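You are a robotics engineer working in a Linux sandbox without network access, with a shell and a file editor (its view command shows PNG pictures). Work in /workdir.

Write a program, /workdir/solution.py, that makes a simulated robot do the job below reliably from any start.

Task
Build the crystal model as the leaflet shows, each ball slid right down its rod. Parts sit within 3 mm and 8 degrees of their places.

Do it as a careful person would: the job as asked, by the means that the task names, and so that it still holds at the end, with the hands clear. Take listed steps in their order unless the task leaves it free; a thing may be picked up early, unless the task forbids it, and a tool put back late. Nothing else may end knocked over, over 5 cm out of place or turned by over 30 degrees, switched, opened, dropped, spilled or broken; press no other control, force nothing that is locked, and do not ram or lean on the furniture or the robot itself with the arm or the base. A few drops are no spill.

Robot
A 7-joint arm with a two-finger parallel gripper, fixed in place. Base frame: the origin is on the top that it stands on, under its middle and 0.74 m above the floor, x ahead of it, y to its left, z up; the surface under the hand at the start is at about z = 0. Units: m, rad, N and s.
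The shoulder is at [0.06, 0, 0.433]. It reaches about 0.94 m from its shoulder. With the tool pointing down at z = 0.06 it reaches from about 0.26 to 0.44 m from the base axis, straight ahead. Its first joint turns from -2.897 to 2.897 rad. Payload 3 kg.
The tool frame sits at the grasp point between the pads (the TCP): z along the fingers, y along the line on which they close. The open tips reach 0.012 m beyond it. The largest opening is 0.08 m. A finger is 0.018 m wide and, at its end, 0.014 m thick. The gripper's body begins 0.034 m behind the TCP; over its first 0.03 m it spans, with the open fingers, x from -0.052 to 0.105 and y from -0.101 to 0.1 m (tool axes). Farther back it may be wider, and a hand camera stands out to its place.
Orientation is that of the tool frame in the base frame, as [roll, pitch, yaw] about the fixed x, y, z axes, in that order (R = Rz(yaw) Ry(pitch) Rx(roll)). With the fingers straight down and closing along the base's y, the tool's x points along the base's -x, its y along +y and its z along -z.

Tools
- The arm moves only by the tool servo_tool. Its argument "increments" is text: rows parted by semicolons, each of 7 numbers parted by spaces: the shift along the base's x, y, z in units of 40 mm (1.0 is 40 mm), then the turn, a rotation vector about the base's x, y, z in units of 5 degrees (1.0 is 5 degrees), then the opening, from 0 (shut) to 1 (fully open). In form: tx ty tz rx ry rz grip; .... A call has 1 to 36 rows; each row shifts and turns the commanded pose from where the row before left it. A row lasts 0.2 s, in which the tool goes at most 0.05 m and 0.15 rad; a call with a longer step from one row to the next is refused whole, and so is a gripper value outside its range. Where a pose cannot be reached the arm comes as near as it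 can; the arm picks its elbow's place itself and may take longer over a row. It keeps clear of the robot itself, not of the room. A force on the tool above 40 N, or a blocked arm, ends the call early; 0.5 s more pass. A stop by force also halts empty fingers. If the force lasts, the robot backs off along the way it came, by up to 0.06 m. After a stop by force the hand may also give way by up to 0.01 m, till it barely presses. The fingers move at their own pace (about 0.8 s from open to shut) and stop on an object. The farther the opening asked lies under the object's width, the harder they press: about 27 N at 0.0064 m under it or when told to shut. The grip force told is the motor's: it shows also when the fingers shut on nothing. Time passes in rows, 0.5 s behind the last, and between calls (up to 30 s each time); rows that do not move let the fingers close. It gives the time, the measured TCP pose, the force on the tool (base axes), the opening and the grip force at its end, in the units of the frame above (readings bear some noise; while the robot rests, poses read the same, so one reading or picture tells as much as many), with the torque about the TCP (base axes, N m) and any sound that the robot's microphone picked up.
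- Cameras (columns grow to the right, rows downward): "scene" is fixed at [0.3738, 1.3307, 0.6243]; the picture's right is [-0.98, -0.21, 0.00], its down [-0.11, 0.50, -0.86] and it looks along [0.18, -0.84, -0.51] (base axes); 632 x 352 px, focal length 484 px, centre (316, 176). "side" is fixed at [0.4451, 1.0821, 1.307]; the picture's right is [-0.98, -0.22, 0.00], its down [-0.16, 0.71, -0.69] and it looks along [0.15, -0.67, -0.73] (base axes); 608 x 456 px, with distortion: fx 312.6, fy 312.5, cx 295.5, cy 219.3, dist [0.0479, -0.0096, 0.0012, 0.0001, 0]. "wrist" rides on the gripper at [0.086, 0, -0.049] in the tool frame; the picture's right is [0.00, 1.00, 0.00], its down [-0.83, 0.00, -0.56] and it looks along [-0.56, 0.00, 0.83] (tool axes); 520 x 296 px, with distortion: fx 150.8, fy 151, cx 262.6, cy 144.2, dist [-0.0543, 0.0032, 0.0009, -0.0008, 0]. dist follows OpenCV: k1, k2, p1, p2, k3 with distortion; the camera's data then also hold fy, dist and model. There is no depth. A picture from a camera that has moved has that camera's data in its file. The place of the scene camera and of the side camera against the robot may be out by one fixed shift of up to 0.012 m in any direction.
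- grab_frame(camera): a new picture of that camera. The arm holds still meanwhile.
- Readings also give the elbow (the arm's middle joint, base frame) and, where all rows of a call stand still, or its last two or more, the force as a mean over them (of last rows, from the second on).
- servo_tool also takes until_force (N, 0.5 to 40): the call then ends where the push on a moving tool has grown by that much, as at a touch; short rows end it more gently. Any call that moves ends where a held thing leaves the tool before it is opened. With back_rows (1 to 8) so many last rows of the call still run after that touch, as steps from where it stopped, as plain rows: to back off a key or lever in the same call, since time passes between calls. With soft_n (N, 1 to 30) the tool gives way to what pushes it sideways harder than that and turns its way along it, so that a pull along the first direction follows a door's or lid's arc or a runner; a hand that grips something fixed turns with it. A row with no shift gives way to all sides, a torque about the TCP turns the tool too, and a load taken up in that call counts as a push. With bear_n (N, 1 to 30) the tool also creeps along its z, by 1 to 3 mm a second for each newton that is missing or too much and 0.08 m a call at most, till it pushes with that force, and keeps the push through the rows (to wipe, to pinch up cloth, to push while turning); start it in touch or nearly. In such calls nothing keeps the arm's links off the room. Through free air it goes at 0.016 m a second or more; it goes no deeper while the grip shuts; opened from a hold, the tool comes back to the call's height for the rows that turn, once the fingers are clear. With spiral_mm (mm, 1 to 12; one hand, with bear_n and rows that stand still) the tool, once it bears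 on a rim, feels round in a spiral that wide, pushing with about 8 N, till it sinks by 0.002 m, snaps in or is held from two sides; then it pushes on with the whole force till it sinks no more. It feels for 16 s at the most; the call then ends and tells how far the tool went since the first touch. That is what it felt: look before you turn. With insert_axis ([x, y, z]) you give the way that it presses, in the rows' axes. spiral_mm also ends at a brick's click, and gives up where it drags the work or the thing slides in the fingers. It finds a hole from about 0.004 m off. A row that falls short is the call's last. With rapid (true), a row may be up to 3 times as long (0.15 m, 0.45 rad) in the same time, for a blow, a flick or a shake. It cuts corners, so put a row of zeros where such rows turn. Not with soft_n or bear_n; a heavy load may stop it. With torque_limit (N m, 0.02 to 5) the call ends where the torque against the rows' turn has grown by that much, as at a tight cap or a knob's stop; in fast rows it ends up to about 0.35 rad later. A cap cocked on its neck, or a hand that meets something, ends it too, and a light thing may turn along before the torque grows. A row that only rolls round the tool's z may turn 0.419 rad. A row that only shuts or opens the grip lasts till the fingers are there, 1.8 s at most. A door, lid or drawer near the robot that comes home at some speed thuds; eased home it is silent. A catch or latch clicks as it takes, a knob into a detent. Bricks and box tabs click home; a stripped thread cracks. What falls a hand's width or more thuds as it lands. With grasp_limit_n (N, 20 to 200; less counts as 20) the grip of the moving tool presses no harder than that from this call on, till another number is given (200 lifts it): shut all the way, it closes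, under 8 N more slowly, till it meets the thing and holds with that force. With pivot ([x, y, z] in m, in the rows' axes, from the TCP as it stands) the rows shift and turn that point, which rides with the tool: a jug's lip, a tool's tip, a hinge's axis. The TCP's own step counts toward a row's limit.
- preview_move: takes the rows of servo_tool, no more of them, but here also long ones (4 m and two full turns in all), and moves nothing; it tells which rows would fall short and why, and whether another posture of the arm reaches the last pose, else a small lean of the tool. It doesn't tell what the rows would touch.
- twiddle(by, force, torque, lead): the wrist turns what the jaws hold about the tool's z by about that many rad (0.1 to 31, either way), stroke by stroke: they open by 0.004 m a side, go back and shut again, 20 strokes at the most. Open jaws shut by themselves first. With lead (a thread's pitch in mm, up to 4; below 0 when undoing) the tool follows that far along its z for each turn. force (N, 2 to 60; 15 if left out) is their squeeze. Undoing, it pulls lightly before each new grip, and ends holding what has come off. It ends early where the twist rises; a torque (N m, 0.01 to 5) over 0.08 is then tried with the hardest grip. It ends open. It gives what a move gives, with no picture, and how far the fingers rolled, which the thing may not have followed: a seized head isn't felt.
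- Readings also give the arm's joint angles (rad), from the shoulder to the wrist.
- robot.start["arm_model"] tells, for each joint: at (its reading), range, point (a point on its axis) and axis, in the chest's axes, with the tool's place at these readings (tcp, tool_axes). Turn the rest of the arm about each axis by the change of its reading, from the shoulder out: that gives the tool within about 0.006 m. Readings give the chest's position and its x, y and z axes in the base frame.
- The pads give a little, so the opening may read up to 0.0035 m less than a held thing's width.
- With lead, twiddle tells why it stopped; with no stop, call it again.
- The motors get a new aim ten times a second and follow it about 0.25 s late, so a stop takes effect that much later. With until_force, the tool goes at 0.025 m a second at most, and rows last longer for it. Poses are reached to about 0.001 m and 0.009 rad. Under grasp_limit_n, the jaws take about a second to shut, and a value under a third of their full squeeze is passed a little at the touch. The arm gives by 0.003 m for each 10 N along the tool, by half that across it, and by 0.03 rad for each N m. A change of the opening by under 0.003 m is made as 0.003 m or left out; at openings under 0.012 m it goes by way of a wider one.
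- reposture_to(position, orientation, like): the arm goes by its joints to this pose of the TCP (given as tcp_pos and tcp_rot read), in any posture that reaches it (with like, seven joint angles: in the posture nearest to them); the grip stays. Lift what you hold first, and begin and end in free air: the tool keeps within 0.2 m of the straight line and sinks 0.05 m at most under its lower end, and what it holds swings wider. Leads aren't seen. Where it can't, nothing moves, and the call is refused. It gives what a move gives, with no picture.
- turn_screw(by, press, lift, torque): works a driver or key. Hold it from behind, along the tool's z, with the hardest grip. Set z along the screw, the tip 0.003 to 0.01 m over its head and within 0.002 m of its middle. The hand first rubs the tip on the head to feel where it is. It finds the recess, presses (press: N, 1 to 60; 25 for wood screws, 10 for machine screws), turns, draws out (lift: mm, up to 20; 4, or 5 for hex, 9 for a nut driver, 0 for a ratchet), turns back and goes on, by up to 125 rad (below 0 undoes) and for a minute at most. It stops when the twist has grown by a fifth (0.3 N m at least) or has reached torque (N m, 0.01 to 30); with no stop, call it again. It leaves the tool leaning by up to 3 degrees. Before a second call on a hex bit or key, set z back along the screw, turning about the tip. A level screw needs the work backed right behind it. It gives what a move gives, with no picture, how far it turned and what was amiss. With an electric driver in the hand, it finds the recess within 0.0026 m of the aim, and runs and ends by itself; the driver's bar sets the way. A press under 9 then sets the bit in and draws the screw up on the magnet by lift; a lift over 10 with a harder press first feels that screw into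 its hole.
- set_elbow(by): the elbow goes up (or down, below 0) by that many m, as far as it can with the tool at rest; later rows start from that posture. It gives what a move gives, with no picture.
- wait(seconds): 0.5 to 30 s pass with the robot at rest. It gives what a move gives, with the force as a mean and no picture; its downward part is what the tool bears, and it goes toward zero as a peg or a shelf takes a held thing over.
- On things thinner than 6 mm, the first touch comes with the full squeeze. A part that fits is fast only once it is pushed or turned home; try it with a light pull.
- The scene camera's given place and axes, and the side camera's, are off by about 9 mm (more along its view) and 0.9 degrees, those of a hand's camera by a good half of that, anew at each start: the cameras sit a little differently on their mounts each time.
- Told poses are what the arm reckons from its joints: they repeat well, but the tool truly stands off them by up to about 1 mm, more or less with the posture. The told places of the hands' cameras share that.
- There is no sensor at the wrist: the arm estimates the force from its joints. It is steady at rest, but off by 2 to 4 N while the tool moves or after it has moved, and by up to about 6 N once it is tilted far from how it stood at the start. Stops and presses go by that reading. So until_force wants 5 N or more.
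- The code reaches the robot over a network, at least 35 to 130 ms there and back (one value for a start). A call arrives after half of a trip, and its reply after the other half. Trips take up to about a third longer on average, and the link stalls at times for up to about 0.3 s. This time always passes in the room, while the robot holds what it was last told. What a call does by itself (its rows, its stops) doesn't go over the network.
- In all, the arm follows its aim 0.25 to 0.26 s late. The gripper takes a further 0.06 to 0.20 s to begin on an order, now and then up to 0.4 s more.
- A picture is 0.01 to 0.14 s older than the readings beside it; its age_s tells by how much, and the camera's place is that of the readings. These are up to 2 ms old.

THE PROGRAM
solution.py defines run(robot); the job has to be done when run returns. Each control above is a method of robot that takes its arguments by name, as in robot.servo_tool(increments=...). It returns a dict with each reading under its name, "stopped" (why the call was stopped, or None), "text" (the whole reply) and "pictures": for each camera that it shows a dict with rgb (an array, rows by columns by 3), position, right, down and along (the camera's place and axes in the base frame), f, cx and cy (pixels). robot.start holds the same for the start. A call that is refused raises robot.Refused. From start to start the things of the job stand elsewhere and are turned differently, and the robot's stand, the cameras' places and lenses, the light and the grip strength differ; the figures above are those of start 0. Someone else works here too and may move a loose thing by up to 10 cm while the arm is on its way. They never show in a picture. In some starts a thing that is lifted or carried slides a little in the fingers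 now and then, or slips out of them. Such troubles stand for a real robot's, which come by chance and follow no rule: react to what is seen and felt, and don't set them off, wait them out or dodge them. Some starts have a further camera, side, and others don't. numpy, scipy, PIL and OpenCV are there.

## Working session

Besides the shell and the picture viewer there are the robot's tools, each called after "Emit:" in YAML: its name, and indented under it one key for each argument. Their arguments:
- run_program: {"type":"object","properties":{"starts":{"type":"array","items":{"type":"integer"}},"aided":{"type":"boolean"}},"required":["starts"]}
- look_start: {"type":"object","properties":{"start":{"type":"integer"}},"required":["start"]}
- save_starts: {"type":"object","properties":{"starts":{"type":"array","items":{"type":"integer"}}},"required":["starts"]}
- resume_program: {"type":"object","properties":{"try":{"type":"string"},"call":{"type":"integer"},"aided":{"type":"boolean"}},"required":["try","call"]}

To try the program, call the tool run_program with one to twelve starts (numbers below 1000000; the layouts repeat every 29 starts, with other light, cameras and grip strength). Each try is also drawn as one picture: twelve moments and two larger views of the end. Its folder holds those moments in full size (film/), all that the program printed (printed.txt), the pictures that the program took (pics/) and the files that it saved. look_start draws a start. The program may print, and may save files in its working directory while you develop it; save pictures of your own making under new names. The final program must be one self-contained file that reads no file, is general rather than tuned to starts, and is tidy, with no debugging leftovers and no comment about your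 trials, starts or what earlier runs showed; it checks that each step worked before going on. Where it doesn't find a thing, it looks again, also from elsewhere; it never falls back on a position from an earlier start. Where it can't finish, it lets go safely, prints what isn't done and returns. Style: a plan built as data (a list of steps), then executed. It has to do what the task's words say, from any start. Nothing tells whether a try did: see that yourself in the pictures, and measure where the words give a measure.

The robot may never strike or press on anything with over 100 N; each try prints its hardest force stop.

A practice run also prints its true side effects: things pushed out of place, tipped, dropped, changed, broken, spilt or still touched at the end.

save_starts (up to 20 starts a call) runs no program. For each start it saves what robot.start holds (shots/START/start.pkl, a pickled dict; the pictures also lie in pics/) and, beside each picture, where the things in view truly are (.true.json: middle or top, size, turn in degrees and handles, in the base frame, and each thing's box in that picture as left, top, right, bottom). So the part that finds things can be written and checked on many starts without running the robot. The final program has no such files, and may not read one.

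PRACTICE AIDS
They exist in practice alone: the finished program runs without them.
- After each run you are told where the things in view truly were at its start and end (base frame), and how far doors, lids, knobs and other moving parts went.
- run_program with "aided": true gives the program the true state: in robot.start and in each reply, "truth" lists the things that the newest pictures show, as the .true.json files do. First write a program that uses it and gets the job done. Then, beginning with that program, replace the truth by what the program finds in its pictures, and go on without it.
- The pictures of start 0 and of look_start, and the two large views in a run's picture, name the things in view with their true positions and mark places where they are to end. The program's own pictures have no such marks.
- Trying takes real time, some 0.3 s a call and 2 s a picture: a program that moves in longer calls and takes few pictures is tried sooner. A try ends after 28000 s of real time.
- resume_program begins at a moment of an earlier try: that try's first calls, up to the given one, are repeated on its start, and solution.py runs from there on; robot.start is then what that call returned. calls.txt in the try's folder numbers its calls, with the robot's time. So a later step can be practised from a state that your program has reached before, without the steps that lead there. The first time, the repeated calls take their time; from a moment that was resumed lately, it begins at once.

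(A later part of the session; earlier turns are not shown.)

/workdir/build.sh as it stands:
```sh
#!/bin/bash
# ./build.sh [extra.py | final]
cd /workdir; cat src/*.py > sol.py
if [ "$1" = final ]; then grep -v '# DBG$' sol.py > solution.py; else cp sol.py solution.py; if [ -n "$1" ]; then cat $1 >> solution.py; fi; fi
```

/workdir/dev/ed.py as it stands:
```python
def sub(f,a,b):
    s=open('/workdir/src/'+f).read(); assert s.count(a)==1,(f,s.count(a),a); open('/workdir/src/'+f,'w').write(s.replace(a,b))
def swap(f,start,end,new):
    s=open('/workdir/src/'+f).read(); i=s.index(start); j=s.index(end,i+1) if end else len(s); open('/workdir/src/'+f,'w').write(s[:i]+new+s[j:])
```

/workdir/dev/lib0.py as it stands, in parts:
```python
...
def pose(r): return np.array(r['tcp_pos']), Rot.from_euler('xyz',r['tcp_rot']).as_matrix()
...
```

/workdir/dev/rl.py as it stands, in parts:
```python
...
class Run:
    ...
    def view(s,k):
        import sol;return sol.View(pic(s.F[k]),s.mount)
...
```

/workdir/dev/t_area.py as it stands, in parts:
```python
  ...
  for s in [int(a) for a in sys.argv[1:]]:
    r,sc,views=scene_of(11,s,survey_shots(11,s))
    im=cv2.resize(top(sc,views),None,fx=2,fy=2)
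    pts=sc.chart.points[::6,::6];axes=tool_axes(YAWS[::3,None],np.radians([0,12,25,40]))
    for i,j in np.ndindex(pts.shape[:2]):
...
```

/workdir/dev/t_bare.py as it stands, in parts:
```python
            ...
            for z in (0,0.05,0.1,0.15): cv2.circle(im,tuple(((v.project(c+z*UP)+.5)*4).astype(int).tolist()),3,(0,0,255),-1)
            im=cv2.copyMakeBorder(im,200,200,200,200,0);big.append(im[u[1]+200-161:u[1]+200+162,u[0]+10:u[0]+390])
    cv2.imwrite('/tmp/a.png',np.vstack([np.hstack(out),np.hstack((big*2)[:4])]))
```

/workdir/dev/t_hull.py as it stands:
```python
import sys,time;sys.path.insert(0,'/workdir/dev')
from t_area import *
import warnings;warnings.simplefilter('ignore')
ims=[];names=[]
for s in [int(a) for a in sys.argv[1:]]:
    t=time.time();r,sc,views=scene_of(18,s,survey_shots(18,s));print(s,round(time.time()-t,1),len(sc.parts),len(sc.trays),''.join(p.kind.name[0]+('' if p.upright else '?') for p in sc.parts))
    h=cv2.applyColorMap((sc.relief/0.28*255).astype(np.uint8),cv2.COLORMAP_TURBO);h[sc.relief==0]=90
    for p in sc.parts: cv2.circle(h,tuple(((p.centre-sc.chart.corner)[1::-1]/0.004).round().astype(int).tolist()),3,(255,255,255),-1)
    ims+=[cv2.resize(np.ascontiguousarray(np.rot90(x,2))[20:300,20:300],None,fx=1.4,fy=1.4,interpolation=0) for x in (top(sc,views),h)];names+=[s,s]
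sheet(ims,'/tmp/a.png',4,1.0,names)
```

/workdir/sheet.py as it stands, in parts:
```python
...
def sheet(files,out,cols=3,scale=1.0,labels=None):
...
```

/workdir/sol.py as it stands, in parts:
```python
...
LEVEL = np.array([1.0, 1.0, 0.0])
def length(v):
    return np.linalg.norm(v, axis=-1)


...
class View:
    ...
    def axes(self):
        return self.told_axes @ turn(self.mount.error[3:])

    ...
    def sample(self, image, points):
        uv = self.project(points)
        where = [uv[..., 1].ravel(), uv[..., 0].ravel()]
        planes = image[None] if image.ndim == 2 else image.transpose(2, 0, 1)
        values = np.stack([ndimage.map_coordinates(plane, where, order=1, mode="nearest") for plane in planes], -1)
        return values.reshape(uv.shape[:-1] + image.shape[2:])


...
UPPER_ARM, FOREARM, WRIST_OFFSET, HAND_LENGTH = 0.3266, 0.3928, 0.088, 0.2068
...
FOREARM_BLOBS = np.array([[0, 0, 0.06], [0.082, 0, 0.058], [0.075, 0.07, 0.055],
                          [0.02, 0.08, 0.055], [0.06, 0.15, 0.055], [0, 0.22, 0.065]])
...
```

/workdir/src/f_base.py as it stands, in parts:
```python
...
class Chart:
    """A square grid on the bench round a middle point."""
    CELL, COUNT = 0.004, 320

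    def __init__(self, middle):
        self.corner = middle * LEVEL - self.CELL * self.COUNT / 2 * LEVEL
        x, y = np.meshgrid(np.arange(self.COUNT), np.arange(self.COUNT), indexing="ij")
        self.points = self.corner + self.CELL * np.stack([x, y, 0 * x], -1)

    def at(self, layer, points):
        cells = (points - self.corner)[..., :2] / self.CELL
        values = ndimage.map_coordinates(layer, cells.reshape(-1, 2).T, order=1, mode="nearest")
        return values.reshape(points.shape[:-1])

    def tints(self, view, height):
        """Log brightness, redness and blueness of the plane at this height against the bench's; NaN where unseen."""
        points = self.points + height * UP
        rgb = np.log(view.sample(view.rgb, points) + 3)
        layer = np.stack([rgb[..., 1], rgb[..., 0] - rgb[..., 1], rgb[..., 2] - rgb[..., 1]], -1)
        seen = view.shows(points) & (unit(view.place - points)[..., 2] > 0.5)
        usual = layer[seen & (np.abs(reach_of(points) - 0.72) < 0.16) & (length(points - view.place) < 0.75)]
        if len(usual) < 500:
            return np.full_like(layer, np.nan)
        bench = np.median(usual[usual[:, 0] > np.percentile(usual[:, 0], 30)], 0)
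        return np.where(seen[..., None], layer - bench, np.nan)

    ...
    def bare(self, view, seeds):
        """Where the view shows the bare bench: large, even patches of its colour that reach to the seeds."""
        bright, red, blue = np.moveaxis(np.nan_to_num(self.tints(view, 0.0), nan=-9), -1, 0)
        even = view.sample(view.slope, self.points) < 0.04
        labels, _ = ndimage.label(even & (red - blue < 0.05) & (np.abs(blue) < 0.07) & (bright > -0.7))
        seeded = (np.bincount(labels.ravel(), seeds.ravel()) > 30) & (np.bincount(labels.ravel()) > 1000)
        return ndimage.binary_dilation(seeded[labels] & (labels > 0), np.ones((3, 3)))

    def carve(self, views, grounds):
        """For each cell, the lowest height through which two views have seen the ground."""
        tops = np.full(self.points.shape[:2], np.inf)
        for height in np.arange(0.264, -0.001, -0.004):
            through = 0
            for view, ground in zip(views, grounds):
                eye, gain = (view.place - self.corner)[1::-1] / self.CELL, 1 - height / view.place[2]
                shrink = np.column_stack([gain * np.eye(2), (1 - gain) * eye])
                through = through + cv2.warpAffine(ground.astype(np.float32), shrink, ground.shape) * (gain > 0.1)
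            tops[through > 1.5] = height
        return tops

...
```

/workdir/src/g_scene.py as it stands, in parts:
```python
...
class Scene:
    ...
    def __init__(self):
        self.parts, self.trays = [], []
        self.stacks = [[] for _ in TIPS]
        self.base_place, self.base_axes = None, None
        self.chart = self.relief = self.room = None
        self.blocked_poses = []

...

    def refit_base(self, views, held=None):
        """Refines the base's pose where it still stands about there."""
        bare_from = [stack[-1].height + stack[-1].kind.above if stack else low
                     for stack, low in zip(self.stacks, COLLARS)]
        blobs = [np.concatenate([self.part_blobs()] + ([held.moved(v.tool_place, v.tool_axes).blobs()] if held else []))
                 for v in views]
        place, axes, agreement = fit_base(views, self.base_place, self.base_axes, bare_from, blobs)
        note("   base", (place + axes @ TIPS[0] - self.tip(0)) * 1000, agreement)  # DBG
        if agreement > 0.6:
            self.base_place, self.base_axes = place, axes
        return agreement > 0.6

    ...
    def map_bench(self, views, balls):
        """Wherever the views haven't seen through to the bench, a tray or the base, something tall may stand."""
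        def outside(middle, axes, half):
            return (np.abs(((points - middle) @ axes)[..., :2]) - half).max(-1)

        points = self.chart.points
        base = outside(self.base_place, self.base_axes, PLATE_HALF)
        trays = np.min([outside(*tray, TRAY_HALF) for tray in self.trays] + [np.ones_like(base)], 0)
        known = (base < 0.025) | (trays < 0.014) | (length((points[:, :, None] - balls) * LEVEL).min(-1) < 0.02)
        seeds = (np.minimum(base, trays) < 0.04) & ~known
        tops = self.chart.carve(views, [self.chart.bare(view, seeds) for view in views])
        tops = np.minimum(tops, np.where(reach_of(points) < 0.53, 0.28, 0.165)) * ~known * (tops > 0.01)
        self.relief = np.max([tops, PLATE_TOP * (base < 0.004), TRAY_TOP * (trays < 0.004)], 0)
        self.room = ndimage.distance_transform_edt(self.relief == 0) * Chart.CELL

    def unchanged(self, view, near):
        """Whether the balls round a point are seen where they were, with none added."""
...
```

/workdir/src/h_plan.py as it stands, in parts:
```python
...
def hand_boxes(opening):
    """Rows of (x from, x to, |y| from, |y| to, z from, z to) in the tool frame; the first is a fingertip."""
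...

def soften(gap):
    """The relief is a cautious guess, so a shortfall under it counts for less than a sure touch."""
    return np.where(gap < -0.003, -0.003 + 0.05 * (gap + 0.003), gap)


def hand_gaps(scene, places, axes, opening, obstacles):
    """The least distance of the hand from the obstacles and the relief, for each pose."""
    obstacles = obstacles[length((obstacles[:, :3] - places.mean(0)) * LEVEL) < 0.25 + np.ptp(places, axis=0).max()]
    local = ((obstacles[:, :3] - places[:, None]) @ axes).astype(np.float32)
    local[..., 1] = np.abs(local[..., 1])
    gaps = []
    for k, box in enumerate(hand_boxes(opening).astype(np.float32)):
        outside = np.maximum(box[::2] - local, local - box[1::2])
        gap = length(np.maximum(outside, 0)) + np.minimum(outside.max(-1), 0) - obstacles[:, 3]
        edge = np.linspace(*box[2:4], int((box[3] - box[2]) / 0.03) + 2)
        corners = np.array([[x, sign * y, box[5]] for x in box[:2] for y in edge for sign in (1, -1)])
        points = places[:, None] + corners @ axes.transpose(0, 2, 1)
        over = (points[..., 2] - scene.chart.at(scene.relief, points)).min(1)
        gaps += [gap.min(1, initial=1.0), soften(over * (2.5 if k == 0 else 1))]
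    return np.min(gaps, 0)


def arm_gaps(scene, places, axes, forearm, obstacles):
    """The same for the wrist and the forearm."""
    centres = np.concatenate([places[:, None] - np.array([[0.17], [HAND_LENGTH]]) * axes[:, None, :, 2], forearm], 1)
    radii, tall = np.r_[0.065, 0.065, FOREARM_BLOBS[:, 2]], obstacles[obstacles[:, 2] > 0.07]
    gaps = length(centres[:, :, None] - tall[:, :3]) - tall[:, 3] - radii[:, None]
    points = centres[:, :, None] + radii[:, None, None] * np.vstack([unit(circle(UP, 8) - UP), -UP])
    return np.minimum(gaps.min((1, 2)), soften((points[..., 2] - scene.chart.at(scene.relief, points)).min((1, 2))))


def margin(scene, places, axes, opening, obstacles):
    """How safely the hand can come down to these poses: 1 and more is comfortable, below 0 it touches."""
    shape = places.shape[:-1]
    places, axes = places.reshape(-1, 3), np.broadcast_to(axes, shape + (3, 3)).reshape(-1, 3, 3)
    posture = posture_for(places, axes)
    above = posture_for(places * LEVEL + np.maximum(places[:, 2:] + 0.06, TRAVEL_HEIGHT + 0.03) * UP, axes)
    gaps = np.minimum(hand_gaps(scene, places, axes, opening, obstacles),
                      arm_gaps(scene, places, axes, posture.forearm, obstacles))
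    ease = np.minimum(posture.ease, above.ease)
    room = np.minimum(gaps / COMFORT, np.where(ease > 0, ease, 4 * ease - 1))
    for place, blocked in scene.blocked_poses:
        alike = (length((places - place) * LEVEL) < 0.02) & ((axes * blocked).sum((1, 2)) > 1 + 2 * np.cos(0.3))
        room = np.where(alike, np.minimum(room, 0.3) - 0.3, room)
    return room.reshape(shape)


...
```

View /tmp/a.png

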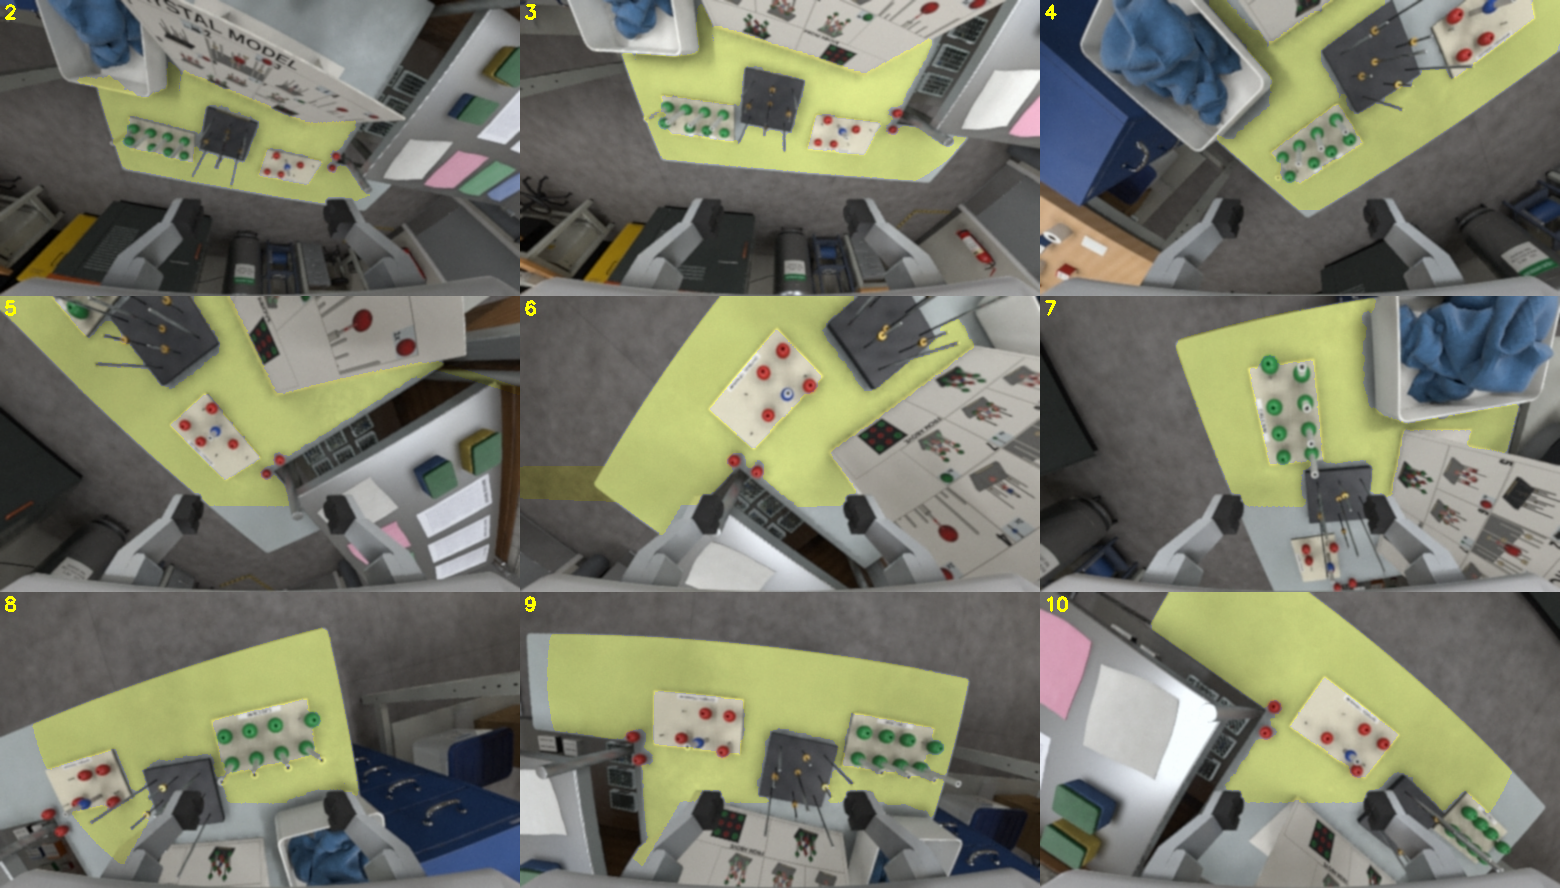

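```bash
cd /workdir && python - <<'EOF'
import sys;sys.path.insert(0,'dev')
from ed import *
swap('f_base.py','        even = view.sample(view.slope','    def carve(','''        even = view.sample(view.slope, self.points) < 0.035
        even &= (red - blue < 0.04) & (np.abs(blue) < 0.07) & (bright > -0.7)
        labels, _ = ndimage.label(ndimage.binary_erosion(even, np.ones((3, 3))))
        seeded = (np.bincount(labels.ravel(), seeds.ravel()) > 30) & (np.bincount(labels.ravel()) > 800)
        return ndimage.binary_dilation(seeded[labels] & (labels > 0), np.ones((5, 5)))

''')
EOF
cat >> dev/t_hull.py <<'EOF'
n=len(ims)//2;sheet(ims[1::2],'/tmp/a.png',4,1.0,names[1::2])
EOF
./build.sh; python dev/t_hull.py 0 4 13 14 17 24 11 20 >/dev/null; cp /tmp/a.png /tmp/b.png
sed -i 's/im=cv2.copyMakeBorder(im,200,200,200,200,0);big.append(im\[u\[1\]+200-161:u\[1\]+200+162,u\[0\]+10:u\[0\]+390\])/im=cv2.copyMakeBorder(im,400,400,400,400,0);big.append(im[u[1]+400-161:u[1]+400+162,u[0]+210:u[0]+590])/' dev/t_bare.py;  python dev/t_bare.py 14 0.148,0.772 | sed -n 5,14p
```

```text
 [165 165 165 165 165 165 165 165 165 165 165 165 165 165 165 165 165 165]
 [165 165 165 165 165 165 165 165 165 165 165 165 165 165 165 165 165 165]
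 [165 165 165 165 165 165 165 165 165 165 165 165 165 165 165 165 165 165]
 [165 165 165 165 165 165 165 165 165 165 165 165 165 165 165 165 165 165]
 [165 165 165 165 165 165 165 165 165 165 165 165 165 165 165 165 165 165]
 [165 165 165 165 165 165 165 165 165 165 165 165 165 165 165 165  79  51]
 [165 165 165 165 165 165 165 165 165 165 165 165 165 165  67  47  43  35]
 [  0   0   0 165 165 165 165 165 165  67  63  59  55  39  35  31  27  23]
 [  0   0   0   0  63  59  55  51  47  47  43  39  35  31  27  23  19  19]
 [  0   0   0   0   0  55  51  47  47  43  39  35  31  31  27  23  19  11]
```

View /tmp/b.png

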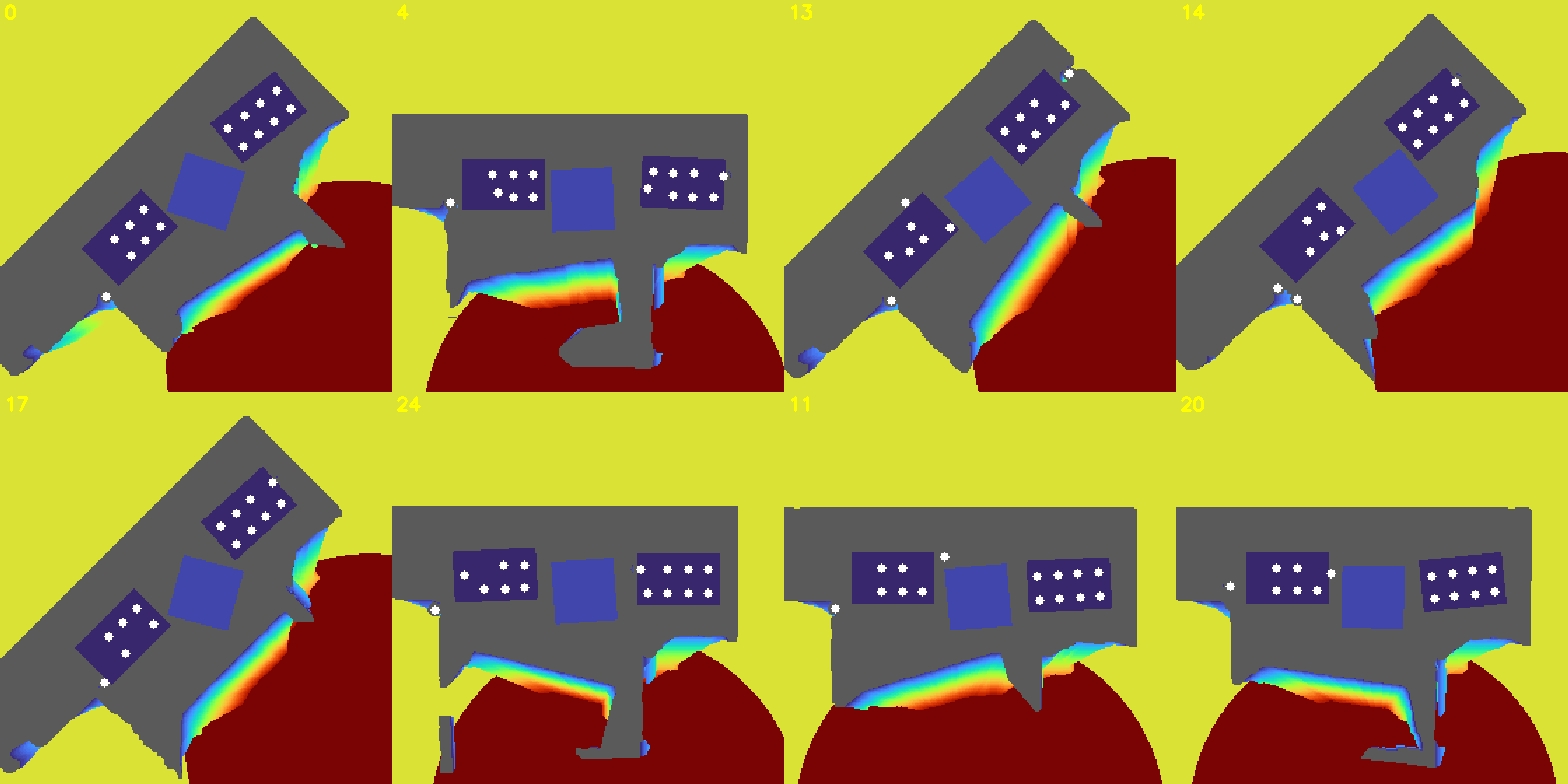

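View /tmp/a.png

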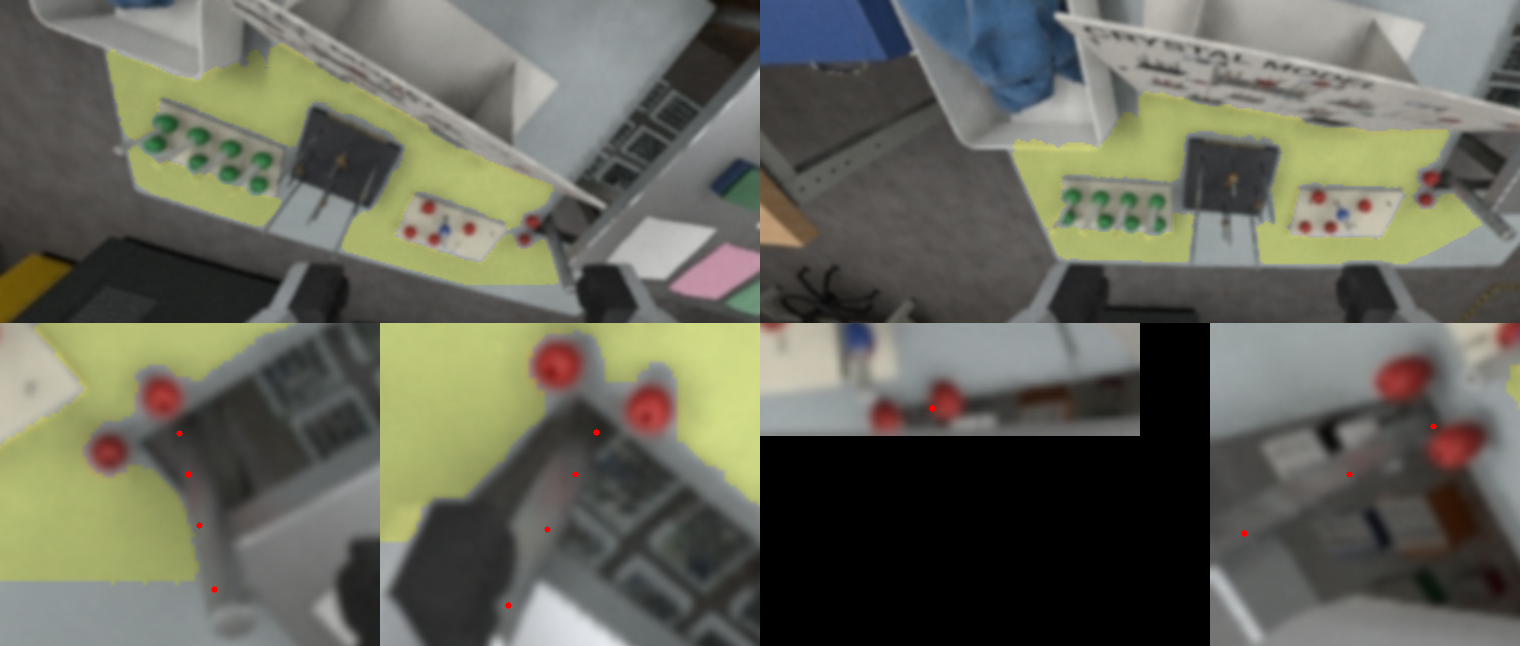

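```bash
cd /workdir && grep -e TROUBLE -e gone -e ' new' runs/008_start2/notes.txt | head; python - <<'EOF'
import sys;sys.path.insert(0,'dev')
from ed import *
sub('f_base.py','''    CELL, COUNT = 0.004, 320
''','''    CELL, COUNT = 0.004, 320
    LEVELS = np.arange(0, 0.44, 0.008)
''')
swap('f_base.py','    def at(self, layer, points):','    def tints(','''    def at(self, layer, points):
        """The values of a flat layer, or of one with a third axis for the LEVELS."""
        cells = ((points - self.corner) / [self.CELL, self.CELL, self.LEVELS[1]])[..., :layer.ndim]
        values = ndimage.map_coordinates(layer, cells.reshape(-1, layer.ndim).T, order=1, mode="nearest")
        return values.reshape(points.shape[:-1])

    def distances(self, tops):
        """How far each cell is, at each of the LEVELS, from columns of these heights."""
        flat = np.stack([cv2.distanceTransform(np.uint8(tops <= level), cv2.DIST_L2, 5) for level in self.LEVELS], -1)
        flat, levels = np.minimum(flat * self.CELL, 1), self.LEVELS.astype(np.float32)
        return np.stack([np.hypot(flat[..., :k + 1], levels[k::-1]).min(-1) for k in range(len(levels))], -1)

''')
sub('f_base.py','for height in np.arange(0.264, -0.001, -0.004):','for height in self.LEVELS[self.LEVELS < 0.27][::-1]:')
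sub('g_scene.py','self.chart = self.relief = self.room = None','self.chart = self.relief = self.room = self.distances = None')
sub('g_scene.py','''        self.room = ndimage.distance_transform_edt(self.relief == 0) * Chart.CELL
''','''        self.room = ndimage.distance_transform_edt(self.relief == 0) * Chart.CELL
        self.distances = self.chart.distances(tops * (tops > 0.06))
''')
sub('g_scene.py','''    def refit_base(self''','''    def gaps(self, points, radius=0.0, weight=1.0):
        """How far spheres are from the relief. It is a cautious guess, so that a shortfall is played down."""
        over = weight * (points[..., 2] - radius - self.chart.at(self.relief, points))
        gaps = np.minimum(over, self.chart.at(self.distances, points) - radius)
        return np.where(gaps < -0.003, -0.003 + 0.05 * (gaps + 0.003), gaps)

    def refit_base(self''')
swap('h_plan.py','def soften(gap):','def margin(','''def hand_gaps(scene, places, axes, opening, obstacles):
    """The least distance of the hand from the obstacles and the relief, for each pose."""
    obstacles = obstacles[length((obstacles[:, :3] - places.mean(0)) * LEVEL) < 0.25 + np.ptp(places, axis=0).max()]
    local = ((obstacles[:, :3] - places[:, None]) @ axes).astype(np.float32)
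    local[..., 1] = np.abs(local[..., 1])
    gaps = []
    for k, box in enumerate(hand_boxes(opening).astype(np.float32)):
        outside = np.maximum(box[::2] - local, local - box[1::2])
        gap = length(np.maximum(outside, 0)) + np.minimum(outside.max(-1), 0) - obstacles[:, 3]
        edge = np.linspace(*box[2:4], int((box[3] - box[2]) / 0.02) + 2)
        corners = np.array([[x, sign * y, box[5]] for x in box[:2] for y in edge for sign in (1, -1)])
        points = places[:, None] + corners @ axes.transpose(0, 2, 1)
        gaps += [gap.min(1, initial=1.0), scene.gaps(points, weight=2.5 if k == 0 else 1.0).min(1)]
    return np.min(gaps, 0)


def sphere_gaps(scene, centres, radii, obstacles):
    """The same for a set of spheres at each pose."""
    gaps = length(centres[:, :, None] - obstacles[:, :3]) - obstacles[:, 3] - radii[:, None]
    return np.minimum(gaps.min((1, 2)), scene.gaps(centres, radii).min(1))


def robot_gaps(scene, places, axes, forearm, opening, obstacles):
    """The same for the hand, the wrist and the forearm."""
    wrist = places[:, None] - np.array([[0.17], [HAND_LENGTH]]) * axes[:, None, :, 2]
    arm = sphere_gaps(scene, np.concatenate([wrist, forearm], 1), np.r_[0.065, 0.065, FOREARM_BLOBS[:, 2]],
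                      obstacles[obstacles[:, 2] > 0.07])
    return np.minimum(arm, hand_gaps(scene, places, axes, opening, obstacles))


''')
sub('h_plan.py','''    gaps = np.minimum(hand_gaps(scene, places, axes, opening, obstacles),
                      arm_gaps(scene, places, axes, posture.forearm, obstacles))
''','''    gaps = robot_gaps(scene, places, axes, posture.forearm, opening, obstacles)
''')
EOF
./build.sh; sed -i 's/scene_of(11,s,survey_shots(11,s))/scene_of(18,s,survey_shots(18,s))/; s/np.radians(\[0,12,25,40\])/np.radians([-20,0,15,30,40,48])/' dev/t_area.py; time python dev/t_area.py 0 4 24 13 2>&1 | grep -v -e Warn -e nanmed
```

```text
TROUBLE the red ball isn't where it was None 0.040 253.600 # 53
TROUBLE the part wouldn't go on its rod None 0.012 562.900 # 106
TROUBLE the fingers met something beside the long-stemmed green ball stopped in row 4: the force on the tool changed by as much as was asked; the commanded pose now lies on the row's line, as far along as the tool got 0.026 762.300 # 148
TROUBLE the part wouldn't go on its rod None 0.012 874.900 # 175
real	1m27.075s
user	1m28.081s
sys	0m0.428s
```

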